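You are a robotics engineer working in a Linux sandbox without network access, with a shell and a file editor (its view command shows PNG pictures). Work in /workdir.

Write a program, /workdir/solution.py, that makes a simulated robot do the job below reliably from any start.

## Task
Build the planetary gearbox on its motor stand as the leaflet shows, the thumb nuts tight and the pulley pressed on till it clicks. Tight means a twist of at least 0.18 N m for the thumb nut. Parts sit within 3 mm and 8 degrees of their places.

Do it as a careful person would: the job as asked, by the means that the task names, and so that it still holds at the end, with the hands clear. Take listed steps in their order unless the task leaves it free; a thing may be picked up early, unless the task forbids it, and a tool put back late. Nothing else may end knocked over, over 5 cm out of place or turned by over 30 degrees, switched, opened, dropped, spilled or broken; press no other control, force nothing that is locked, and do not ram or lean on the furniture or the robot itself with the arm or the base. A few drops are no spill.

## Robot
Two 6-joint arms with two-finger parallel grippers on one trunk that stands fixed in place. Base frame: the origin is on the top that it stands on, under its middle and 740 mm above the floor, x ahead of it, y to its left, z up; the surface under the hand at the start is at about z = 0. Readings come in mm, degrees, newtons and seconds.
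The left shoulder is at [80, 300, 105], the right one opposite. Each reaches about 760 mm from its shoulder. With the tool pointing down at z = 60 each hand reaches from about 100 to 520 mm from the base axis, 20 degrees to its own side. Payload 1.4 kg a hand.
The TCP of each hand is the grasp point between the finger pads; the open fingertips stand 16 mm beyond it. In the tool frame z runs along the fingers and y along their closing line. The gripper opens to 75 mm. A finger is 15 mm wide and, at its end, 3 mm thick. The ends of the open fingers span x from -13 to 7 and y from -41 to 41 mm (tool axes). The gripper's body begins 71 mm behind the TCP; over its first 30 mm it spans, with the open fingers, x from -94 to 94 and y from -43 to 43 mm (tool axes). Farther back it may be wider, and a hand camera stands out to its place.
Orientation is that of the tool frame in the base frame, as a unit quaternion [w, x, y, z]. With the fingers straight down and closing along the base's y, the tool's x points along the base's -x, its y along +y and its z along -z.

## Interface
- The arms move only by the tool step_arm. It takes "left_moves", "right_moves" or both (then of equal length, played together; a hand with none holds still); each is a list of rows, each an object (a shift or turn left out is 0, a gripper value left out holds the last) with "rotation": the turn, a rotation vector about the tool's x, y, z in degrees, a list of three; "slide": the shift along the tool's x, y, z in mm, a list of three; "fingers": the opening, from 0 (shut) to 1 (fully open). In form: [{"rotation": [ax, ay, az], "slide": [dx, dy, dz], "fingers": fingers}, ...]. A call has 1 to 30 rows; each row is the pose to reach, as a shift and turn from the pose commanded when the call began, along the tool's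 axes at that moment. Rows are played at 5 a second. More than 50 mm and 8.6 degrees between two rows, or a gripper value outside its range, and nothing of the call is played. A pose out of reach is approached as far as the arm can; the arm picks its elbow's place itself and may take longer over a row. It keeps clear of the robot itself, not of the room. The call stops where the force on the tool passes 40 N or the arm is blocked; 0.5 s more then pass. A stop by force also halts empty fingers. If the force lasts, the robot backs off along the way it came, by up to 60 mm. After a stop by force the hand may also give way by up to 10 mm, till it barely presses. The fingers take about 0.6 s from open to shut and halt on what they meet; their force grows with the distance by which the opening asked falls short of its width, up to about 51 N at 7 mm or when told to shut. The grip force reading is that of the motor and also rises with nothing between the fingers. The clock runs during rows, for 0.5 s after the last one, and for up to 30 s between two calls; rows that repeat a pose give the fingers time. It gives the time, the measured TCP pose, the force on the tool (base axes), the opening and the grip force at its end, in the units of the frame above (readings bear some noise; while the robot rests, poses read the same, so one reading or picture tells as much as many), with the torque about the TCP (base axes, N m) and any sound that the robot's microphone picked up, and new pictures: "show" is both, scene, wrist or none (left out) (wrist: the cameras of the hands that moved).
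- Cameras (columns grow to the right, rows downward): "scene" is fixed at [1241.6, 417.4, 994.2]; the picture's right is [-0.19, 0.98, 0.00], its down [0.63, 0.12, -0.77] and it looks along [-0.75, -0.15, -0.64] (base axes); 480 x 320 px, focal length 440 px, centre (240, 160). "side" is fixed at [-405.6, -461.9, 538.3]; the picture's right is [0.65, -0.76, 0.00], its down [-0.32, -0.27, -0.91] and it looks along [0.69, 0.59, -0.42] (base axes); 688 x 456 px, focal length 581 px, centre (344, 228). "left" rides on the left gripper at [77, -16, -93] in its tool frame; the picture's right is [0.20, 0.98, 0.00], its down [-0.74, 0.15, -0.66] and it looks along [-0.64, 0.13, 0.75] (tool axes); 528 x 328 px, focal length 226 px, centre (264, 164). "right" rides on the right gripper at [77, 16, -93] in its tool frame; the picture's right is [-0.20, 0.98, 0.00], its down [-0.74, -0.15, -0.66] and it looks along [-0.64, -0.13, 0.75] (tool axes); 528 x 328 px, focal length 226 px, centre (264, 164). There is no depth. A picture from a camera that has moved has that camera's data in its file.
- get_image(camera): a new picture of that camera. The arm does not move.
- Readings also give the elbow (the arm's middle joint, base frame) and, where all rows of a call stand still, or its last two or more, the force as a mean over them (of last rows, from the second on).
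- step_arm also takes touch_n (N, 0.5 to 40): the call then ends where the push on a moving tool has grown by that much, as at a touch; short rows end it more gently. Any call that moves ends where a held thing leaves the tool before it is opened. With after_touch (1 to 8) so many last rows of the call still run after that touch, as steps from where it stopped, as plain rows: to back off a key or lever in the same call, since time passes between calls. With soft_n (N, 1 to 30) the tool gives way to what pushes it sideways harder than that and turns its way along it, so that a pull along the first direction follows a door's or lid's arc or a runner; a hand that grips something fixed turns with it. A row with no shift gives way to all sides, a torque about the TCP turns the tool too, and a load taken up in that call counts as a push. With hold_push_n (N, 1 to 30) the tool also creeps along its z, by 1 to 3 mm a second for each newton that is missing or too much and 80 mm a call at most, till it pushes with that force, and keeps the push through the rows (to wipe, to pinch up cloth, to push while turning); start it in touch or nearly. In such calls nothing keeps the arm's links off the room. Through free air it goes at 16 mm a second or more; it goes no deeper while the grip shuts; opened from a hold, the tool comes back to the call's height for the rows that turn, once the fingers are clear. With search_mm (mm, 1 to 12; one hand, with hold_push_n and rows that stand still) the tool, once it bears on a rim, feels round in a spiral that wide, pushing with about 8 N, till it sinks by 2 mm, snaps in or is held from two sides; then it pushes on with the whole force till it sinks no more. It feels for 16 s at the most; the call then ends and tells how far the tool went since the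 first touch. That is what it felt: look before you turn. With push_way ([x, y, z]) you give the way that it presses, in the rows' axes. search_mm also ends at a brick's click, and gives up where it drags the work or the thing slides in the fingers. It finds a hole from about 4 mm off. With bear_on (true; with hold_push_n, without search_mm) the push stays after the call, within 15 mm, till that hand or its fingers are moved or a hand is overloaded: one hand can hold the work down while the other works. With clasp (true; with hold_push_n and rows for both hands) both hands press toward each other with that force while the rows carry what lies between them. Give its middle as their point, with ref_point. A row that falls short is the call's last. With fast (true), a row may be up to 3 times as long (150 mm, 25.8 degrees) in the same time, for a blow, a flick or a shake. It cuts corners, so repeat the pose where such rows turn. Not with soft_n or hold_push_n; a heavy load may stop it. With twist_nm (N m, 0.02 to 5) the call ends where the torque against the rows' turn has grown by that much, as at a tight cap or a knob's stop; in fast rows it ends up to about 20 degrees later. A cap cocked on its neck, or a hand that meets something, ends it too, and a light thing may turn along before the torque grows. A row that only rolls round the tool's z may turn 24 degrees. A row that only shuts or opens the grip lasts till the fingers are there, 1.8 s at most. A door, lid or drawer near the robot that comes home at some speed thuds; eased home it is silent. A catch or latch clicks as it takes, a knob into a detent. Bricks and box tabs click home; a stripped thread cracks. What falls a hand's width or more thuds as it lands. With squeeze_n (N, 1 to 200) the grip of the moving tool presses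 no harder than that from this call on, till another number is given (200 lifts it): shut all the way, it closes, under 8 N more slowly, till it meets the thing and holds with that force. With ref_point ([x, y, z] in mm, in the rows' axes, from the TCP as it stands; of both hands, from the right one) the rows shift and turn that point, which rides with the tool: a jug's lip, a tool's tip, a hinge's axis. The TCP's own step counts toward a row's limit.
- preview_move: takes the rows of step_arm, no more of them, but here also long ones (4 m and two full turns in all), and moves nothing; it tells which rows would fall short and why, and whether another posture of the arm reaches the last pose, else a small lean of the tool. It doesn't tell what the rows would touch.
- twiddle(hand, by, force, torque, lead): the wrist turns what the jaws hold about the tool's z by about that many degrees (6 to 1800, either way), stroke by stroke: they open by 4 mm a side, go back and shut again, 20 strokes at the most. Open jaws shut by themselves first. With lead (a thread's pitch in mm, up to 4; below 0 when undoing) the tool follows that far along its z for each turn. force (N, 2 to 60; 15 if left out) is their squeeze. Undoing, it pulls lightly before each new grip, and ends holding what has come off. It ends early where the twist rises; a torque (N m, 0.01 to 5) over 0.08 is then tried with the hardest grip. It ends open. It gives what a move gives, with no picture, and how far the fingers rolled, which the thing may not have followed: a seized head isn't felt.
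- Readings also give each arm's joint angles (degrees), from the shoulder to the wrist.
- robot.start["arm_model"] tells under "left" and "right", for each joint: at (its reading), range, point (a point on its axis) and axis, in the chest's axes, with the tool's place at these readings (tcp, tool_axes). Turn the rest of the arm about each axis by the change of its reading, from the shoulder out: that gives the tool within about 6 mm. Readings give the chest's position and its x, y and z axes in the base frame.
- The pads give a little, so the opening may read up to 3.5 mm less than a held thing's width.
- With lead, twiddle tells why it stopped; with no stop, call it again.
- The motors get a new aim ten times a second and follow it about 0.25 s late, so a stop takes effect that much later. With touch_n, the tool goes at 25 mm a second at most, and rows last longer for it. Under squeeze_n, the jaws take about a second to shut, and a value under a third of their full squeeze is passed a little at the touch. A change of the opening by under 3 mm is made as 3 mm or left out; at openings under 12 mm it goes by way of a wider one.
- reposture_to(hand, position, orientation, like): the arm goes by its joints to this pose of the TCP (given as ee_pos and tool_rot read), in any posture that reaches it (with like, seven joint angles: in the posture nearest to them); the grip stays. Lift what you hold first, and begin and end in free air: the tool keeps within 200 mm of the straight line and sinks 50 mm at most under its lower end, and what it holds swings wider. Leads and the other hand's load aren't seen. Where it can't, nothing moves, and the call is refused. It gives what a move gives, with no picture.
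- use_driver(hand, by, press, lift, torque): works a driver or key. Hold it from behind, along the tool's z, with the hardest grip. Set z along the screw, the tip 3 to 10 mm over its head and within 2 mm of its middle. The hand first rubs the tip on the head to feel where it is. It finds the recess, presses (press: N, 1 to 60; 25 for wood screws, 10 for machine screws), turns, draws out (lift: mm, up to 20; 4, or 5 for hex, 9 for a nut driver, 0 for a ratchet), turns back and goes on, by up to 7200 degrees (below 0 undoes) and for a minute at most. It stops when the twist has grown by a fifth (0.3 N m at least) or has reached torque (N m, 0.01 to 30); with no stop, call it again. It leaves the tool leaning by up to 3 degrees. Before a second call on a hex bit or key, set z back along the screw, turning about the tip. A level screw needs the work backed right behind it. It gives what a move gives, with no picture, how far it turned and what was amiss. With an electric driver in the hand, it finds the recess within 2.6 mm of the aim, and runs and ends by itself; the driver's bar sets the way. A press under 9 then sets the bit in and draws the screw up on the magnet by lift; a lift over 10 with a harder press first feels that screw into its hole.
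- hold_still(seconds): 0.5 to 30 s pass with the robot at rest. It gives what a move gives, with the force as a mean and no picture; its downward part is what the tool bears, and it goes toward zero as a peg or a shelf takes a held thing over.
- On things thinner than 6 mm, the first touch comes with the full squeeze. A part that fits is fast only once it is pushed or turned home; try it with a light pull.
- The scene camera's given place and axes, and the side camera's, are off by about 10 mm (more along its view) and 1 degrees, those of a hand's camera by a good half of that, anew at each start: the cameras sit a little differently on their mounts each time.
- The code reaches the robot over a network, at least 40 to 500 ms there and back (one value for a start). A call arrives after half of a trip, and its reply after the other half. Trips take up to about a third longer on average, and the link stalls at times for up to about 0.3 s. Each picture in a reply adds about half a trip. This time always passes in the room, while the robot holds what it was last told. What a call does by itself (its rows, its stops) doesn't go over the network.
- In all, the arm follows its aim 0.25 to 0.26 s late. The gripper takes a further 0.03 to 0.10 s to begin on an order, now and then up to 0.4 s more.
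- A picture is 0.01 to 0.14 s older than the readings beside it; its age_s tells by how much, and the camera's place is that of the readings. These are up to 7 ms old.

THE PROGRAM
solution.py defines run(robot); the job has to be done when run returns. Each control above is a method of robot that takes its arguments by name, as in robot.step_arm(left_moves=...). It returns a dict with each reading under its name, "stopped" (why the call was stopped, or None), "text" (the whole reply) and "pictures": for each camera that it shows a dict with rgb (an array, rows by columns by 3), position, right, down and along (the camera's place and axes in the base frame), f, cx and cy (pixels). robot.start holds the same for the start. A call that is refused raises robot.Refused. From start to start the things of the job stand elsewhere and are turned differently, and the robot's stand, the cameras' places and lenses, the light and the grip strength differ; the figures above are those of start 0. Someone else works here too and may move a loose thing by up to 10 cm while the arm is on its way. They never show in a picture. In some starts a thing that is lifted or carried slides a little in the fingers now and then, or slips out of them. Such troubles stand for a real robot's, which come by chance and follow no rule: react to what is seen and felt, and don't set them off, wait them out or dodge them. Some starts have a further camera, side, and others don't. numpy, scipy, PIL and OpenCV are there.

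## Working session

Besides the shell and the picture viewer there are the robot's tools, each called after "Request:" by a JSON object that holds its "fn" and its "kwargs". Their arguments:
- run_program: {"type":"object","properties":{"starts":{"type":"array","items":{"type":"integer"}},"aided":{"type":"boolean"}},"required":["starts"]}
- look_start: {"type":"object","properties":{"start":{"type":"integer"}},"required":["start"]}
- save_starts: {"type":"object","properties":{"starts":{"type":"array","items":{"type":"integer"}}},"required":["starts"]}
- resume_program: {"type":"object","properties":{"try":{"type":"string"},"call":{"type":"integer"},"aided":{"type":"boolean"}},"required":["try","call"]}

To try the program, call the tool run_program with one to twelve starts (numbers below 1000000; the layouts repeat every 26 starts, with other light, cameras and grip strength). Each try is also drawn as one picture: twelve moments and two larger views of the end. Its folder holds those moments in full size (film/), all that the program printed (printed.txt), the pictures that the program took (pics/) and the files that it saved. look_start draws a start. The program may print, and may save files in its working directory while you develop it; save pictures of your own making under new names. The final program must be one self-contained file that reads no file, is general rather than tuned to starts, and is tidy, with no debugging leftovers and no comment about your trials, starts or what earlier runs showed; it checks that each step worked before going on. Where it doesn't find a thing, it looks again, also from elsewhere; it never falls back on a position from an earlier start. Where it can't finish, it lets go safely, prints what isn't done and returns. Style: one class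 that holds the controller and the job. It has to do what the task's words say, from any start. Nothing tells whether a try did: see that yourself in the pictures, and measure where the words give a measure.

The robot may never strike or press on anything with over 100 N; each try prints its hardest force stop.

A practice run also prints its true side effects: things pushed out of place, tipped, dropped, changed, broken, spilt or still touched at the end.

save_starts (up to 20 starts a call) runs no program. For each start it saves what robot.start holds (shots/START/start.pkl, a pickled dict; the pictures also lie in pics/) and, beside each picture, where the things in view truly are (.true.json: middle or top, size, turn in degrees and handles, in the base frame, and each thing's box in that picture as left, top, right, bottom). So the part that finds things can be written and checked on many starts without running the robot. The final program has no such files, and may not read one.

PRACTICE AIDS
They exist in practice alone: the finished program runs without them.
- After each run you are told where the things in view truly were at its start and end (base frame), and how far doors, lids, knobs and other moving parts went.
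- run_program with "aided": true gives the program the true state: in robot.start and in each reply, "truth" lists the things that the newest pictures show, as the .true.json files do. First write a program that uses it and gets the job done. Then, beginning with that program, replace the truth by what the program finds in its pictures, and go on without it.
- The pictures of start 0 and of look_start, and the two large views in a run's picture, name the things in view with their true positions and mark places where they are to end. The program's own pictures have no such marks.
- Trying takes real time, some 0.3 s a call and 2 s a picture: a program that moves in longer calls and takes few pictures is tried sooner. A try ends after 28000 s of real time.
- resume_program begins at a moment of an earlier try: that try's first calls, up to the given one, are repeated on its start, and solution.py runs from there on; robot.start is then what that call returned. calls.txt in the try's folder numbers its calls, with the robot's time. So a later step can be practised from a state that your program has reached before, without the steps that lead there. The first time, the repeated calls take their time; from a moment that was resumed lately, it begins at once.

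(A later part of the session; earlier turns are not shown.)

```bash
cd /workdir; cat src/g_move.py src/h_find.py
```

```text
    # -- the arms' commands

    @staticmethod
    def read_pose(reply, side):
        w, x, y, z = reply[side + '_tool_rot']
        return pose(np.r_[reply[side + '_ee_pos'], Rotation.from_quat([x, y, z, w]).as_rotvec()])

    def set_reading(self, arm, read, near):
        """Takes a new reading; the more the arm has moved and stretched, the less its last errors tell."""
        before = self.tool(arm, arm.q)
        arm.read, arm.q = read, solve_joints(arm, read, near, arm.low - 12, arm.high + 5, rounds=4)[0]
        after = self.tool(arm, arm.q)
        moved = gap(before, after)
        stretched = np.ptp([max(length(T[:2, 3] - arm.foot[:2, 3]), 450) for T in (before, after)]) / 200
        self.covariance[arm.zeros.span, arm.zeros.span] += stretched * np.diag(np.radians(SAG) ** 2)
        kept = np.exp(-(length(moved[:3]) + 0.3) / 120 - length(moved[3:]) / 0.6)
        self.covariance[arm.span] *= kept
        self.covariance[:, arm.span] *= kept
        self.loosen(arm, *np.sqrt(1 - kept ** 2) * np.array([0.6, 0.6, 0.5, 0.22, 0.22, 0.22]))
        arm.T = pose(kept * gap(np.eye(4), arm.T))

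    def note(self, reply):
        self.reply = reply
        for arm in self.arms:
            self.set_reading(arm, self.read_pose(reply, arm.side), np.array(reply[arm.side + '_joint angles'])[JOINTS])
            arm.width = reply[arm.side + '_width']

    def aimed(self, arm):
        """The joint angles that the arm was last told."""
        return solve_joints(arm, arm.command, arm.q, arm.low - 12, arm.high + 5, rounds=8)[0]

    def play(self, arm, path, opening=None, **options):
        """Plays joint angles, one to a row, with one opening or one for each; tells whether they all ran."""
        poses = chain(arm, np.clip(path, arm.low + 0.4, arm.high - 0.4))[:, 5] @ arm.home
        poses, sources = within_row_limits(arm.command, poses, 3 if options.get('fast') else 1)
        self.active = arm
        for first in range(0, len(poses), 30):
            rows = [dict(slide=step[:3].tolist(), rotation=np.degrees(step[3:]).tolist())
                    for step in gap(arm.command, poses[first:first + 30])]
            if opening is not None:
                shares = np.clip(np.broadcast_to(opening, len(path)) / FULL_OPENING, 0, 1)
                rows = [dict(row, fingers=float(shares[i])) for row, i in zip(rows, sources[first:])]
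            self.note(self.robot.step_arm(**{arm.side + '_moves': rows}, **options))
            self.heard += str(self.reply.get('heard') or '')
            arm.command = poses[first:first + 30][-1]
            if self.reply['stopped'] or any('out of reach' in key for key in self.reply):
                arm.command = arm.read
                return False
        return True

    def fingers(self, arm, opening, **options):
        self.play(arm, self.aimed(arm)[None], opening, **options)

    def jiggle(self, arm, q):
        """Joint swings as large as the joints' friction, so directed that the fingertips stay put."""
        J = joint_twists(arm, self.links(arm, q), apply(self.tool(arm, q), TIP[None])[0])
        swings = np.array(list(itertools.product((1, -1), repeat=6))) * FRICTION
        return swings[length(swings @ J.T * (1, 1, 0.5, 50, 50, 30)).argmin()]

    def glide(self, arm, goal, speed=3., calm=12, shake=2.4, free=True, opening=None, strict=True):
        """Goes straight to a tool pose, at speed mm a row, jiggling the joints so that friction doesn't hold them.

        The jiggle fades over calm rows. In free air, what is left of the error is the command's own.
        """
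        start = self.aimed(arm)
        T = self.tool(arm, start)
        step = gap(T, goal)
        count = int(np.clip(np.ceil(max(length(step[:3]), 120 * length(step[3:])) / speed), 1, 30 - calm))
        goals = T @ pose(np.linspace(0, 1, count + 1)[1:, None] * step)
        path, miss = self.joints(arm, goals, start)
        if miss.max() > 2 and strict:
            raise RuntimeError('a short straight move is out of reach')
        if miss.max() > 2:
            path = self.joints(arm, goals, start, firmness=20.)[0]
        path = np.vstack([path, np.repeat(path[-1:], calm, 0)])
        swing = np.r_[0.5, np.ones(count - 1), np.linspace(1, 0.3, calm - 1), 0] * (-1) ** np.arange(len(path))
        if not self.play(arm, path + shake * swing[:, None] * self.jiggle(arm, start), opening):
            raise RuntimeError('the arm was stopped: %s' % self.reply['stopped'])
        if free and calm >= 8:
            left = gap(arm.command, arm.read)
            arm.command = arm.command @ pose(left * (0.4 if length(left[:3]) < 1.5 else min(0.8, 5 / length(left[:3]))))

    def pushing(self, arm, point):
        """What to add to the joints' commands to push a point straight down with 1 N, and how far the arm gives."""
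        levers = joint_twists(arm, self.links(arm, arm.q), point)[2]
        return np.degrees(-levers / STIFFNESS), levers @ (levers / STIFFNESS)

    def raise_by(self, arm, height, speed=4.):
        self.glide(arm, place(z=height) @ self.where(arm), speed, calm=1, strict=False)

    def get_clear(self, arm):
        """Raises the hand as far as it takes for it and its load to stand free."""
        lifts = np.arange(5, 90, 10)
        qs = self.joints(arm, place(z=lifts) @ self.where(arm), arm.q, firmness=20.)[0]
        self.raise_by(arm, lifts[(np.minimum(self.room(arm, qs, arm.width)[0], 12) - lifts / 100).argmax()])

    # -- room to move

    def arm_spheres(self, arm, q):
        """Spheres round the upper arm (4), the forearm (4), the wrist (2), the gripper and the camera."""
        links, p = self.links(arm, q), arm.pivots
        parts = [(1, np.linspace(p[1], p[2], 5)[1:]), (2, np.linspace(p[2], p[3], 5)[1:]), (3, p[4:5]), (4, p[5:])]
        hand = np.vstack([GRIPPER, [*arm.mount[:3, 3], 21]])
        centres = [apply(links[..., link, :, :], points) for link, points in parts]
        centres.append(apply(self.tool(arm, q), hand[:, :3]))
        return np.concatenate(centres, -2), np.r_[[42] * 10, hand[:, 3]]

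    def other(self, arm):
        return self.arms[arm is self.arms[0]]

    def fixed_spheres(self, arm, berth=0., alone=False):
        """What of the robot stands still while this arm moves, with a berth round it; alone, as if it had made way."""
        other = self.other(arm)
        own, far = (np.array([[*a.foot[:2, 3], z, r] for z, r in ((20, 42), (50, 42), (100, 52))]) for a in (arm, other))
        if alone:
            rest = np.array([[*other.foot[:2, 3], z, 70] for z in range(150, 400, 50)])
        else:
            tips = finger_spheres(round(other.width))[::6]
            rest = np.vstack([np.column_stack(self.arm_spheres(other, other.q)),
                              np.c_[apply(self.where(other), tips[:, :3]), tips[:, 3] + 5]])
        return np.vstack([own, MAST + (0, 0, 0, berth / 3), np.vstack([far, rest]) + (0, 0, 0, berth)])

    def leeway(self, arm, qs, opening, alone):
        """For each posture, how far the hand is from where the robot would stop it for nearing itself."""
        other = self.other(arm)
        centres, radii = hand_hull(arm, qs, opening)
        rods = arm_hull(arm, qs) + arm_hull(other, other.q)[:3 if alone else 4]
        rods += [(rod[:3], rod[3:6], rod[6]) for rod in MAST_HULL]
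        return np.min([from_rod(centres, *rod) - radii for rod in rods], (0, 2))

    def room(self, arm, qs, opening, skip=None, alone=False):
        """For each posture, the arm's clearance (up to 25 mm) and how far it stands out over the mat's edge."""
        centres, radii = self.arm_spheres(arm, qs)
        hand = finger_spheres(round(opening))
        if arm.load and arm.load is not skip:
            held = apply(arm.load.T, arm.load.shape.sparse)
            hand = np.vstack([hand, np.c_[held, np.full(len(held), 0.5)]])
        upper = centres[:, :4]
        centres = np.concatenate([centres[:, 5:], apply(self.tool(arm, qs), hand[:, :3])], 1)
        radii = np.r_[radii[5:], hand[:, 3]]
        clear = np.minimum(((centres[..., 2] - radii) * np.where(radii < 5, 2, 1)).min(1), 25)
        above = np.clip(centres[..., 2] - radii - OVERHEAD, 0, 60)
        overhang = np.maximum((self.off_mat[cell_of(centres)] + radii + BRIM - above).max(1), 0)
        fixed = self.fixed_spheres(arm, 24, alone)
        some = np.r_[:len(GRIPPER) + 6, len(GRIPPER) + 6:len(radii):5]
        apart = length(centres[:, some, None] - fixed[:, :3]) - fixed[:, 3] - radii[some, None]
        clear = np.minimum(clear, apart.min((1, 2)))
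        apart = length(centres[:, some[5:], None] - upper[:, None]) - 32 - radii[some[5:], None]
        clear = np.minimum(clear, np.minimum(apart.min((1, 2)), self.leeway(arm, qs, opening, alone) - 5))
        for part in self.parts:
            if part is not skip and part.parent not in self.arms:
                local, shape = apply(inv(self.where(part)), centres), part.shape
                near = length(local - np.clip(local, shape.low, shape.high)) - radii < clear[:, None]
                row, column = np.nonzero(near)
                distances = shape.tree.query(local[near], distance_upper_bound=70)[0] - radii[column]
                np.minimum.at(clear, row, distances)
        return clear, overhang

    def first_guess(self, arm, goals):
        wrist = apply(goals, np.array([[-44., 0, -200]]))[..., 0, :2] - arm.foot[:2, 3]
        heading = np.degrees(np.arctan2(wrist[..., 1], wrist[..., 0]))
        roll = wrap(np.degrees(np.arctan2(-goals[..., 0, 1], goals[..., 1, 1])) - heading, 360)
        q = np.zeros(heading.shape + (6,)) + (0, 20, 85, 65, 90, 0)
        q[..., 0], q[..., 5] = heading * np.sign(arm.axes[0, 2]), roll * np.sign(arm.axes[5, 2])
        return q

    def rate(self, arm, goals, lifts, opening, skip=None, least=0.3):
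        """How awkward it is to go down to each tool pose from the lifts above it, and the joint angles on top."""
        costs, q = np.zeros(len(goals)), self.first_guess(arm, goals)
        stretch = length(goals[:, :2, 3] - arm.foot[:2, 3]) / 450
        costs[stretch > 1.7] = np.inf
        for lift in lifts:
            i = np.nonzero(np.isfinite(costs))[0]
            if len(i):
                q[i], miss = self.joints(arm, place(z=lift) @ goals[i], q[i], margin=2.5)
                costs[i[miss > 0.5]] = np.inf
                i = i[miss <= 0.5]
            if len(i):
                clear, overhang = self.room(arm, q[i], opening, skip, alone=True)
                to_limit = np.minimum(q[i] - arm.low, arm.high - q[i])
                cost = (np.maximum(1 - to_limit / (10, 10, 25, 8, 25, 20), 0) ** 2).sum(1) * 3
                cost += np.maximum(7 - clear, 0) ** 2 / 4 + (overhang / 25) ** 2 + ((q[i, 4] - 90) / 40) ** 2
                costs[i] = np.where(clear < least, np.inf, np.maximum(costs[i], cost))
        return costs + stretch ** 4, q

    def way_points(self, arm, q):
        """Postures above and beside this one, some drawn in towards the arm's foot."""
        T = self.tool(arm, q)
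        x, y = unit(arm.foot[:2, 3] - T[:2, 3])
        shifts = [(0, 0, 20), (0, 0, 45), (0, 0, 80), (0, 0, 120), (0, 0, 165), (70, 0, 50), (70, 0, 150), (160, 0, 100),
                  (-50, 0, 60), (90, 0, 8), (20, 70, 12), (20, -70, 12)] @ np.array([[x, y, 0], [-y, x, 0], [0, 0, 1]])
        above = self.joints(arm, place(*shifts.T) @ T, q, margin=3, firmness=25., rounds=12)[0]
        swung = [(q[0] + turn, *rest) for turn in (-22, 22) for rest in (above[1, 1:], DRAWN_IN)]
        points = np.vstack([above, swung, *[(q[0], *rest) for rest in (DRAWN_IN, REARED, (0, 75, 72, 90, 0))]])
        return np.clip(points, arm.low + 3, arm.high - 3)

    def steps_between(self, arm, a, b, shift, turn):
        """Joint angles from a (left out) to b, at most so many mm and degrees apart."""
        poses = chain(arm, np.linspace(a, b, 9))[:, 5] @ arm.home
        steps = gap(poses[:-1], poses[1:])
        count = 8 * max(length(steps[:, :3]).max() / shift, np.degrees(length(steps[:, 3:])).max() / turn)
        return np.linspace(a, b, int(np.ceil(max(count, np.abs(a - b).max() / turn / 1.5, 1))) + 1)[1:]

    def route(self, arm, start, goal, opening):
        """The corners of a short way in joint space that keeps clear of everything."""
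        points = np.vstack([start, goal, self.way_points(arm, start), self.way_points(arm, goal)])
        tips = apply(self.tool(arm, points), TIP[None])[:, 0]
        costs = length(tips[:, None] - tips) / 3 + length(points[:, None] - points) + 10
        tight, jutting = self.room(arm, points[:2], opening)
        checked = np.zeros(costs.shape, bool)
        for _ in range(250):
            before = dijkstra(costs, indices=0, return_predecessors=True)[1]
            if before[1] < 0:
                break
            corners = [1]
            while corners[0]:
                corners.insert(0, before[corners[0]])
            legs = [(a, b) for a, b in zip(corners, corners[1:]) if not checked[a, b]]
            if not legs:
                return points[corners]
            for a, b in legs:
                qs = self.steps_between(arm, points[a], points[b], 10, 4)
                clear, overhang = self.room(arm, qs, opening)
                from_ends = length(apply(self.tool(arm, qs), TIP[None]) - tips[:2])
                wanted = np.minimum((tight + 0.15 * from_ends).min(1) - 1, 16)
                lack = np.maximum(wanted - clear, 0)
                beyond = np.maximum(overhang - np.maximum(jutting - 0.15 * from_ends, 0).max(1), 0)
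                extra = 15 * lack.max() + 2 * lack.sum() + 8 * beyond.max() + 0.4 * beyond.sum()
                blocked = (clear < min(tight.min() - 1, 2)).any()
                costs[a, b] = costs[b, a] = 0 if blocked else costs[a, b] + extra
                checked[a, b] = checked[b, a] = True
        raise RuntimeError('no clear way was found for the %s arm' % arm.side)

    def travel(self, arm, goal, opening=None):
        """Goes to joint angles by a clear way, easing round its corners."""
        if opening is not None and abs(opening - arm.width) > 3:
            corners = self.route(arm, self.aimed(arm), goal, max(opening, arm.width))
        else:
            corners = self.route(arm, self.aimed(arm), goal, arm.width)
        path = []
        for a, b in zip(corners, corners[1:]):
            leg = self.steps_between(arm, a, b, 40, 7.8)
            path += [(2 * a + leg[0]) / 3, *(leg[:-1] + (leg[0] - a) / 3), (2 * b + np.vstack([a, leg])[-2]) / 3, b]
        if not self.play(arm, np.array(path + [goal]), opening):
            raise RuntimeError('the arm was stopped: %s' % self.reply['stopped'])

    def go(self, arm, goal, near=None, opening=None, **options):
        """Goes to a tool pose and settles there."""
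        step = gap(self.where(arm), goal)
        if length(step[:3]) > 25 or length(step[3:]) > 0.15:
            q, miss = self.joints(arm, goal, self.first_guess(arm, goal) if near is None else near)
            if miss > 2:
                raise RuntimeError('a place is out of reach')
            self.make_way(arm, q)
            self.travel(arm, q, opening)
        self.glide(arm, goal, opening=opening, **options)

    def make_way(self, arm, goal):
        """Rears the other arm up and turns it away, unless it is well clear of this one's goal."""
        other = self.other(arm)
        qs = np.array([other.q] + [(heading, *REARED) for heading in np.arange(-135, 136, 15)])
        centres, radii = self.arm_spheres(other, qs)
        needed, sizes = self.arm_spheres(arm, np.linspace(arm.q, goal, 5))
        apart = (length(centres[:, None, :, None] - needed[:, None]) - radii[:, None] - sizes).min((1, 2, 3))
        clear, overhang = self.room(other, qs, other.width)
        costs = overhang + 10 * np.maximum(20 - clear, 0) + np.maximum(110 - apart, 0) + 0.1 * np.abs(qs - other.q).max(1)
        costs[0] += 50 * (np.abs(other.q[1:] - REARED).max() > 8) - 10
        if costs.argmin():
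            self.travel(other, qs[costs.argmin()])
    # -- finding the parts

    def wake(self):
        """Lifts both hands, finds how each camera sits on its hand and takes a first look."""
        for arm in self.arms:
            first = make_view(self.robot.start['pictures'][arm.side])
            shots, q, first.read, first.q = [(first, arm.width)], arm.q, arm.read, arm.q
            lifted = self.joints(arm, place(x=-10, z=50) @ self.where(arm), q, margin=3, firmness=25.)[0]
            for goal, opening in (lifted, 42), (np.r_[q[0], DRAWN_IN], 14):
                self.play(arm, np.vstack([self.steps_between(arm, self.aimed(arm), goal, 20, 5), [goal] * 4]), opening)
                shots.append((self.picture(arm), arm.width))
            arm.mount = find_mount(shots, arm.told)
            arm.shots = shots
        for arm in self.arms:
            for view, arm.width in arm.shots:
                self.set_reading(arm, view.read, view.q)
                self.look(arm, view)
            arm.sight = view
            del arm.shots

    @staticmethod
    def lookouts():
        """Postures from which the camera overlooks the mat, near the arm's foot and farther out."""
        postures = [DRAWN_IN[:3], (5, 88, 76), (32, 60, 62), (55, 35, 52)]
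        return np.array([[heading, *posture, 90, 0] for heading in np.arange(-140, 141, 20) for posture in postures], float)

    def look_elsewhere(self, wanted_scale, near=None):
        """Looks from where most of the mat shows more sharply than so far; False where nothing is left."""
        cells, searched = GRID[::3, ::3].reshape(-1, 3), self.searched[::3, ::3].ravel()
        reach = np.min([length(cells - arm.foot[:3, 3]) for arm in self.arms], 0)
        worth = np.where(self.sharpness > 0.2, self.off_mat < 0, 0.3)[::3, ::3].ravel() * np.clip((800 - reach) / 200, 0, 1)
        if near is not None:
            worth = worth * (1 + 8 * np.exp(-(length(cells - near) / 150) ** 2))
        options = []
        for arm in self.arms:
            qs = self.lookouts()
            qs = qs[[(arm.side, *q) not in self.spent for q in qs]]
            clear, overhang = self.room(arm, np.vstack([qs, arm.q]), arm.width if arm.load else 14)
            qs = qs[(clear[:-1] > 15) & (overhang[:-1] < max(12, overhang[-1] - 15))]
            seen = apply(inv(self.tool(arm, qs) @ arm.mount), cells)
            scale = np.minimum(arm.sight.focal / length(seen), wanted_scale) * in_sight(arm.sight, seen)[0]
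            gains = (np.maximum(scale ** 3 - searched ** 3, 0) * worth).sum(1) / wanted_scale ** 3
            options += [(gain / (1 + np.abs(q - arm.q).max() / 150), arm, q) for gain, q in zip(gains, qs)]
        gain, arm, q = max(options, key=lambda option: option[0], default=(0, None, None))
        if gain < 3:
            return False
        self.spent.add((arm.side, *q))
        self.make_way(arm, q)
        self.travel(arm, q, None if arm.load else 14)
        self.look(arm)
        return True

    def look_for(self, name, found, near=None):
        """Looks round, first near a spot and then ever more closely, till found() holds."""
        for again, scale in enumerate((0.6, 0.6, 0.8)):
            if not found() and (again or near is not None):
                self.searched[:], self.spent = 0, set()
            while not found() and self.look_elsewhere(scale, near):
                pass
        if not found():
            raise LookupError('no %s was found' % name)

    def survey(self):
        for _ in range(24):
            complete = all(len(self.loose(kind)) >= shape.count for kind, shape in self.shapes.items())
            if (complete and len(self.spent) >= 6) or not self.look_elsewhere(0.6):
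                break
        self.look_for('motor stand', lambda: self.stand)
        self.built = [self.stand]
```

```bash
cd /workdir; cat src/i_hand.py
```

```text
    # -- taking a part

    def weigh_seat(self, seat):
        """Notes for each arm and grip how much more awkward than the best it is to seat the part held so or alike."""
        costs = {}
        for arm, hold in itertools.product(self.arms, self.holds[seat.kind]):
            goals = self.where(seat.parent) @ seat.T @ hold.T
            least = np.full(len(goals), np.inf)
            np.minimum.at(least, hold.alike, self.rate(arm, goals, seat.lifts, hold.width + 3)[0])
            costs[arm.side, hold.width] = least[hold.alike] + (hold.tilt / 12) ** 2 + hold.cost
        best = min(costs, key=lambda key: costs[key].min())
        if not np.isfinite(costs[best].min()):
            raise RuntimeError('the seat of the %s is out of reach' % seat.kind)
        seat.costs = {key: cost - costs[best].min() for key, cost in costs.items()}
        seat.builder = self.arms[best[0] == 'right']

    def plan_grip(self, part, seat, arms, at=None):
        """The best arm and grip for a part; direct tells whether it can be seated without being set down."""
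        plans = []
        for arm, hold in itertools.product(arms, self.holds[part.kind]):
            goals = (self.where(part) if at is None else at) @ hold.T
            costs, qs = self.rate(arm, goals, (0, hold.depth + 20), hold.opening, part, seat.least)
            onward = seat.costs[arm.side, hold.width]
            costs += np.minimum(onward, seat.detour) + hold.cost + (hold.tilt / 30) ** 2
            costs += np.abs(qs - arm.q).max(1) / 100
            for failed in seat.failed_grips:
                costs += 6 * np.exp(-length(gap(failed, goals) / (30, 30, 10, 0.5, 0.5, 0.5)) ** 2)
            i = costs.argmin()
            plans.append(Record(cost=costs[i], arm=arm, part=part, hold=hold, T=hold.T[i], q=qs[i],
                                direct=onward[i] <= seat.detour))
        return min(plans, key=lambda plan: plan.cost)

    def confirm(self, arm, part, seat):
        """Measures the part that the hand is about to take; one that is gone is looked for round its last place."""
        spot = self.where(part)[:3, 3]
        if part not in self.look(arm):
            seat.near = spot
            if part in self.loose() and part.misses:
                self.forget(part)
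            part.misses += 1
            raise RuntimeError('the %s is not where it was seen' % part.kind)

    def approach(self, plan, seat):
        """Brings the open hand just over the part, looking on the way; gives the plan as it then stands."""
        arm, part = plan.arm, plan.part
        for _ in range(4):
            if not np.isfinite(plan.cost):
                seat.least = max(seat.least - 1.5, -4)
                self.look_elsewhere(1., self.where(part)[:3, 3])
                raise RuntimeError('the %s is out of reach' % part.kind)
            before = self.where(part)
            self.go(arm, place(z=plan.hold.depth + 20) @ before @ plan.T, plan.q, plan.hold.opening, calm=2, speed=5)
            self.confirm(arm, part, seat)
            moved = gap(before, self.where(part))
            goal = self.where(part) @ plan.T
            cost = self.rate(arm, goal[None], (0, plan.hold.depth), plan.hold.opening, part, seat.least)[0]
            if length(moved[:3]) < 8 and length(moved[3:]) < 0.1 and np.isfinite(cost):
                break
            plan = self.plan_grip(part, seat, [arm])
        else:
            raise RuntimeError('the %s does not keep its place' % part.kind)
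        for calm in 8, 12, 16, 20:
            self.go(arm, place(z=plan.hold.depth + 5) @ self.where(part) @ plan.T, plan.q, plan.hold.opening, calm=calm)
            self.confirm(arm, part, seat)
            miss = gap(place(z=plan.hold.depth + 5) @ self.where(part) @ plan.T, self.where(arm))
            if calm > 8: self.trace('settle', miss)
            if length(miss[:3] * (1, 1, 0.6)) < 2 + calm / 8 and length(miss[3:]) < 0.05:
                return plan
        raise RuntimeError('the hand does not settle over the %s' % part.kind)

    def shut_on(self, plan):
        """Goes down round the part and shuts the fingers on it."""
        arm, part = plan.arm, plan.part
        goal = self.where(part) @ plan.T
        for allowed in 1.5, 2, 2.5:
            self.glide(arm, goal, calm=10)
            if allowed > 1.5: self.trace('down', gap(goal, self.where(arm)))
            if self.where(arm)[2, 3] - goal[2, 3] < allowed:
                break
        else:
            raise RuntimeError('the fingers did not get down round the %s' % part.kind)
        self.fingers(arm, 0, squeeze_n=FULL_SQUEEZE)
        if not -4.5 < arm.width - plan.hold.width < 2:
            raise RuntimeError('the fingers did not take the %s as planned' % part.kind)

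    def grasp(self, plan):
        """Grips the part, measures how it lies in the fingers and lifts it."""
        arm, part = plan.arm, plan.part
        self.shut_on(plan)
        self.loosen(part, 1, 1, 0.1, 0.3, 0.3, 3)
        self.anchor(part, arm)
        arm.load, arm.grip_width = part, arm.width
        self.look(arm)
        slides = adjoint(inv(part.T) @ place(*PINCH))
        part.slack = slides @ np.diag(spread(2, 0.3, 2, 1, 4, 1)) @ slides.T
        self.raise_by(arm, plan.hold.depth + 18, speed=5)

    @staticmethod
    def slipped(arm):
        return arm.load and arm.width < arm.grip_width - 5

    def watch(self, arm):
        """Measures the held part and what lies beyond it."""
        if self.slipped(arm):
            raise RuntimeError('the %s slipped out of the fingers' % arm.load.kind)
        return self.look(arm)

    def let_go(self, arm, parent):
        """Eases off, opens the fingers and draws them up clear of the part."""
        part = arm.load
        depth = part.shape.height - (inv(part.T) @ place(*TIP))[2, 3]
        self.play(arm, np.array([arm.q] * 2))
        opening = next((arm.width + more for more in (14, 11, 8)
                        if self.room(arm, arm.q[None], arm.width + more, part)[0] > 1.5), arm.width + 5.5)
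        self.anchor(part, parent)
        arm.load, part.slack = None, IN_SEAT if parent else ON_MAT
        self.fingers(arm, opening)
        self.raise_by(arm, depth + 14, speed=3)

    def free_spots(self, part):
        """Places on the mat with room round them for the part and the fingers."""
        cells = GRID[::3, ::3].reshape(-1, 3)
        room = -self.off_mat[cell_of(cells)] - part.shape.radius
        for other in self.loose():
            room = np.minimum(room, length(cells - other.T[:3, 3]) - other.shape.radius - part.shape.radius)
        for spot, radius in [(arm.foot[:3, 3], 130) for arm in self.arms] + [(np.zeros(3), 80)]:
            room = np.minimum(room, length(cells - spot) - radius - part.shape.radius)
        usable = (room > 12) & self.mat[cell_of(cells)] & (self.sharpness[cell_of(cells)] > 0.4)
        return cells[usable], room[usable]

    def set_aside(self, arm, seat):
        """Puts the held part down where it can be taken anew with a better grip, or by the other arm."""
        part, builder = arm.load, seat.builder
        spots, room = self.free_spots(part)
        costs = sum(((length(spots - a.foot[:3, 3]) - 280) / 100) ** 2 for a in (arm, builder, builder))
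        costs += (np.maximum(45 - room, 0) / 10) ** 2
        options = []
        for i in costs.argsort()[:60]:
            places = place(*spots[i], np.arange(0, 360, 15))
            rates, qs = self.rate(arm, places @ inv(part.T), (0, 30), arm.width + 10, part)
            if np.isfinite(rates.min()):
                at = places[rates.argmin()]
                again = self.plan_grip(part, seat, [builder], at)
                options.append((rates.min() + again.cost + 5 * (not again.direct), at, qs[rates.argmin()]))
            if len(options) > 5:
                break
        if not options:
            raise RuntimeError('there is no room to put the %s down' % part.kind)
        _, at, q = min(options, key=lambda option: option[0])
        self.go(arm, place(z=30) @ at @ inv(part.T), q, calm=6)
        self.watch(arm)
        self.glide(arm, place(z=-2) @ at @ inv(part.T), calm=8, free=False)
        self.let_go(arm, None)
        self.lay_flat(part)
        self.look(arm)

    def lay_flat(self, part):
        part.T = place(*part.T[:2, 3], yaw=yaw_of(part.T))
        self.reset(part, spread(8, 8, 0.05, 0.05, 0.05, 4))

    def fetch(self, seat):
        """Takes a part for the seat into a hand that can seat it; gives that arm."""
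        self.weigh_seat(seat)
        while True:
            if seat.part not in self.parts:
                self.look_for(seat.kind, lambda: len(self.loose(seat.kind)) > seat.spares, seat.near)
            parts = [seat.part] if seat.part in self.parts else self.loose(seat.kind)
            plan = min((self.plan_grip(part, seat, self.arms) for part in parts), key=lambda p: p.cost)
            seat.failed_grips.append(self.where(plan.part) @ plan.T)
            plan = self.approach(plan, seat)
            self.grasp(plan)
            seat.failed_grips.pop()
            seat.part = plan.part
            if plan.direct:
                return plan.arm
            self.set_aside(plan.arm, seat)
            seat.detour *= 2
            if seat.detour > 200:
                raise RuntimeError('no grip lets the %s be seated' % seat.kind)

    # -- seating a part

    def misfit(self, part, seat):
        """How far a part is from its seat, in the seat's axes."""
        return gap(self.where(seat.parent) @ seat.T, self.where(part))

    def over(self, arm, seat, lift):
        """The tool pose that holds the part so high over its seat."""
        return self.where(seat.parent) @ seat.T @ place(z=lift) @ inv(arm.load.T)

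    def bring(self, arm, seat):
        """Carries the held part over its seat, turned in the handiest of the ways that fit."""
        part = arm.load
        turned = seat.T @ place(yaw=np.arange(0, 360, part.shape.period or 15))
        costs, qs = self.rate(arm, self.where(seat.parent) @ turned @ inv(part.T), seat.lifts,
                              arm.width + 3, part, least=-3)
        best = (costs + np.abs(qs - arm.q).max(1) / 200).argmin()
        if not np.isfinite(costs[best]):
            raise RuntimeError('the %s cannot be seated as it is held' % part.kind)
        seat.T = turned[best]
        self.go(arm, self.over(arm, seat, seat.entry + HOVER), qs[best], calm=3)
        if not any(seen in self.built for seen in self.watch(arm)):
            self.stand.misses = 1
            self.look_for('motor stand', lambda: not self.stand.misses, self.stand.T[:3, 3])
            raise RuntimeError('the motor stand was not where it had been seen')

    def line_up(self, arm, seat):
        for attempt in range(5):
            self.glide(arm, self.over(arm, seat, seat.entry + 3), calm=14)
            seen, miss = self.watch(arm), self.misfit(arm.load, seat)
            self.trace('line up', miss)
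            if miss[2] > seat.entry + 13:
                raise RuntimeError('something is in the way of the %s' % seat.kind)
            if arm.load in seen and length(miss[:2]) < 0.5 + 0.25 * attempt and length(miss[3:]) < 0.015 + 0.005 * attempt:
                return
        if length(miss[:2]) > 3.5:
            raise RuntimeError('the %s cannot be lined up' % seat.kind)

    def wriggle(self, arm, seat, centre, radius, twist):
        """Lets the part bear lightly on what it caught on while it spirals out and turns to and fro."""
        phase = np.linspace(0, 1, 30)
        fade = np.minimum(1, 5 * (1 - phase))
        x, y = (centre + polar(radius * np.minimum(0.2 + phase, fade), 1190 * phase + self.random.uniform(0, 360))).T
        turns = twist * np.minimum(4 * phase, fade) * np.sin(4 * np.pi * phase)
        height = self.misfit(arm.load, seat)[2] - 0.5
        path = self.joints(arm, self.where(seat.parent) @ seat.T @ place(x, y, height, turns) @ inv(arm.load.T), arm.q)[0]
        push, give = self.pushing(arm, self.where(arm.load)[:3, 3])
        path += np.outer(4 * np.minimum(1, 8 * phase), push / give)
        self.play(arm, path + np.outer(1.8 * fade * (-1) ** np.arange(30), self.jiggle(arm, arm.q)))

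    def work_loose(self, arm, seat, wanted):
        """Wriggles the caught part, ever wider and centred anew, till it drops; tells whether it did."""
        caught, centre = self.misfit(arm.load, seat)[2], np.zeros(2)
        for radius, twist in (2.2, 3), (2.2, 6), (3.2, 9):
            self.wriggle(arm, seat, centre, radius, twist * min(1, 20 / arm.load.shape.radius))
            miss = self.misfit(arm.load, seat)
            self.trace('wriggle', miss)
            if miss[2] < max(caught - 2.5, wanted):
                return True
            centre -= 0.6 * miss[:2]
        return False

    def sink(self, arm, seat):
        """Lowers the lined-up part in short stages, working it past what it catches on."""
        lowest = seat.release - 3
        self.loosen(self.stand, 0.3, 0.3, 0, 0, 0, 0.3)
        for _ in range(20):
            lift = max(min(self.misfit(arm.load, seat)[2] - 8, seat.entry - 5), lowest)
            wanted = max(lift + 3.5, seat.release + 1.8)
            self.glide(arm, self.over(arm, seat, lift), speed=1.5, calm=6, free=False)
            self.trace('sink %.1f' % lift, self.misfit(arm.load, seat))
            caught = self.misfit(arm.load, seat)[2] > wanted
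            if caught and not self.work_loose(arm, seat, wanted):
                return
            if lift == lowest and self.misfit(arm.load, seat)[2] < wanted:
                return

    def press(self, arm, goal):
        """Pushes ever harder straight down towards a tool pose, and eases off; tells whether something clicked."""
        self.heard, clicked = '', False
        q = self.joints(arm, goal, arm.q)[0]
        self.play(arm, np.linspace(self.aimed(arm), q, int(length(gap(arm.command, goal)[:3]) / 4) + 2)[1:])
        for forces in (5, 10, 15, 19), (23, 27), (31, 34), (37, 37), (40, 40):
            ran = self.play(arm, q + np.outer(forces, self.pushing(arm, (self.where(arm) @ place(*PINCH))[:3, 3])[0]))
            self.trace('press %s %s' % (self.reply[arm.side + '_ft_force'], arm.read[:3, 3].round(1)))
            clicked = 'click' in self.heard or 'snap' in self.heard
            if clicked or not ran or self.reply[arm.side + '_ft_force'][2] > 35:
                break
        self.play(arm, np.array([(self.aimed(arm) + arm.q) / 2, arm.q]))
        return clicked

    def set_gears(self, arm, seat):
        """Turns the first stage back, by the plate that caps it, where meshing the ring has turned it."""
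        carrier = seat.parent
        turned = wrap(yaw_of(carrier.T) - LEAFLET[0][4], carrier.shape.period)
        if abs(turned) > 4:
            carrier.T = carrier.T @ place(yaw=-turned)
            self.glide(arm, self.over(arm, seat, 0), speed=1.5, calm=8, free=False)
            self.loosen(carrier, 0, 0, 0, 0, 0, 3)
            self.watch(arm)

    def insert(self, arm, seat):
        """Puts the held part into its seat and lets go of it."""
        part = arm.load
        self.bring(arm, seat)
        for _ in range(3):
            self.line_up(arm, seat)
            self.sink(arm, seat)
            if seat.kind == 'pulley' and self.misfit(part, seat)[2] < seat.release + SEATED:
                seat.clicked = self.press(arm, self.over(arm, seat, 0))
            self.watch(arm)
            self.trace('seen', self.misfit(part, seat))
            if self.misfit(part, seat)[2] < seat.release + SEATED or seat.clicked:
                break
        else:
            raise RuntimeError('the %s does not go into its seat' % part.kind)
        seat.placed = True
        if seat.kind == 'geared plate':
            self.set_gears(arm, seat)
        self.let_go(arm, seat.parent)
        if seat.kind == 'bearing':
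            part.T = seat.T @ place(z=12)
            self.reset(part, spread(0.4, 0.4, 5, 0.7, 0.7, 0.01))
        self.loosen(part, 0.3, 0.3, 0.7, 0.7, 0.7, 2)
        self.look(arm)
        self.trace('free', self.misfit(part, seat))

    def push_home(self, seat):
        """Presses a part on the output shaft down with a fingertip on either side of the shaft."""
        part, opening = seat.part, 22.
        self.anchor(part, seat.parent, yaw_of(seat.T) - yaw_of(part.T))
        grips = np.array([place(z=part.shape.height, yaw=turn) @ leant(tilt) @ place(-np.clip(tilt, -5, 5), 0, -TIP[2])
                          for turn in range(0, 360, 15) for tilt in TILTS])
        options = []
        for arm in self.arms:
            costs, qs = self.rate(arm, self.where(part) @ grips, (2, 20), opening, part)
            costs += (tilt_of(grips @ DOWN) / 12) ** 2 + np.abs(qs - arm.q).max(1) / 100
            options.append((costs.min(), arm, grips[costs.argmin()], qs[costs.argmin()]))
        cost, arm, grip, q = min(options, key=lambda option: option[0])
        if not np.isfinite(cost):
            raise RuntimeError('the %s cannot be pressed home' % part.kind)
        for lift in 20, 4:
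            self.go(arm, place(z=lift) @ self.where(part) @ grip, q, opening)
            self.look(arm)
        seat.clicked = self.press(arm, self.where(seat.parent) @ seat.T @ grip)
        height = gap(self.where(seat.parent) @ seat.T @ grip, self.where(arm))[2]
        self.raise_by(arm, 26)
        part.T = seat.T @ place(z=max(-height, 0))
        self.reset(part, spread(0.4, 0.4, 2, 0.7, 0.7, 0.01))
        self.look(arm)
        self.trace('pushed', self.misfit(part, seat))
```

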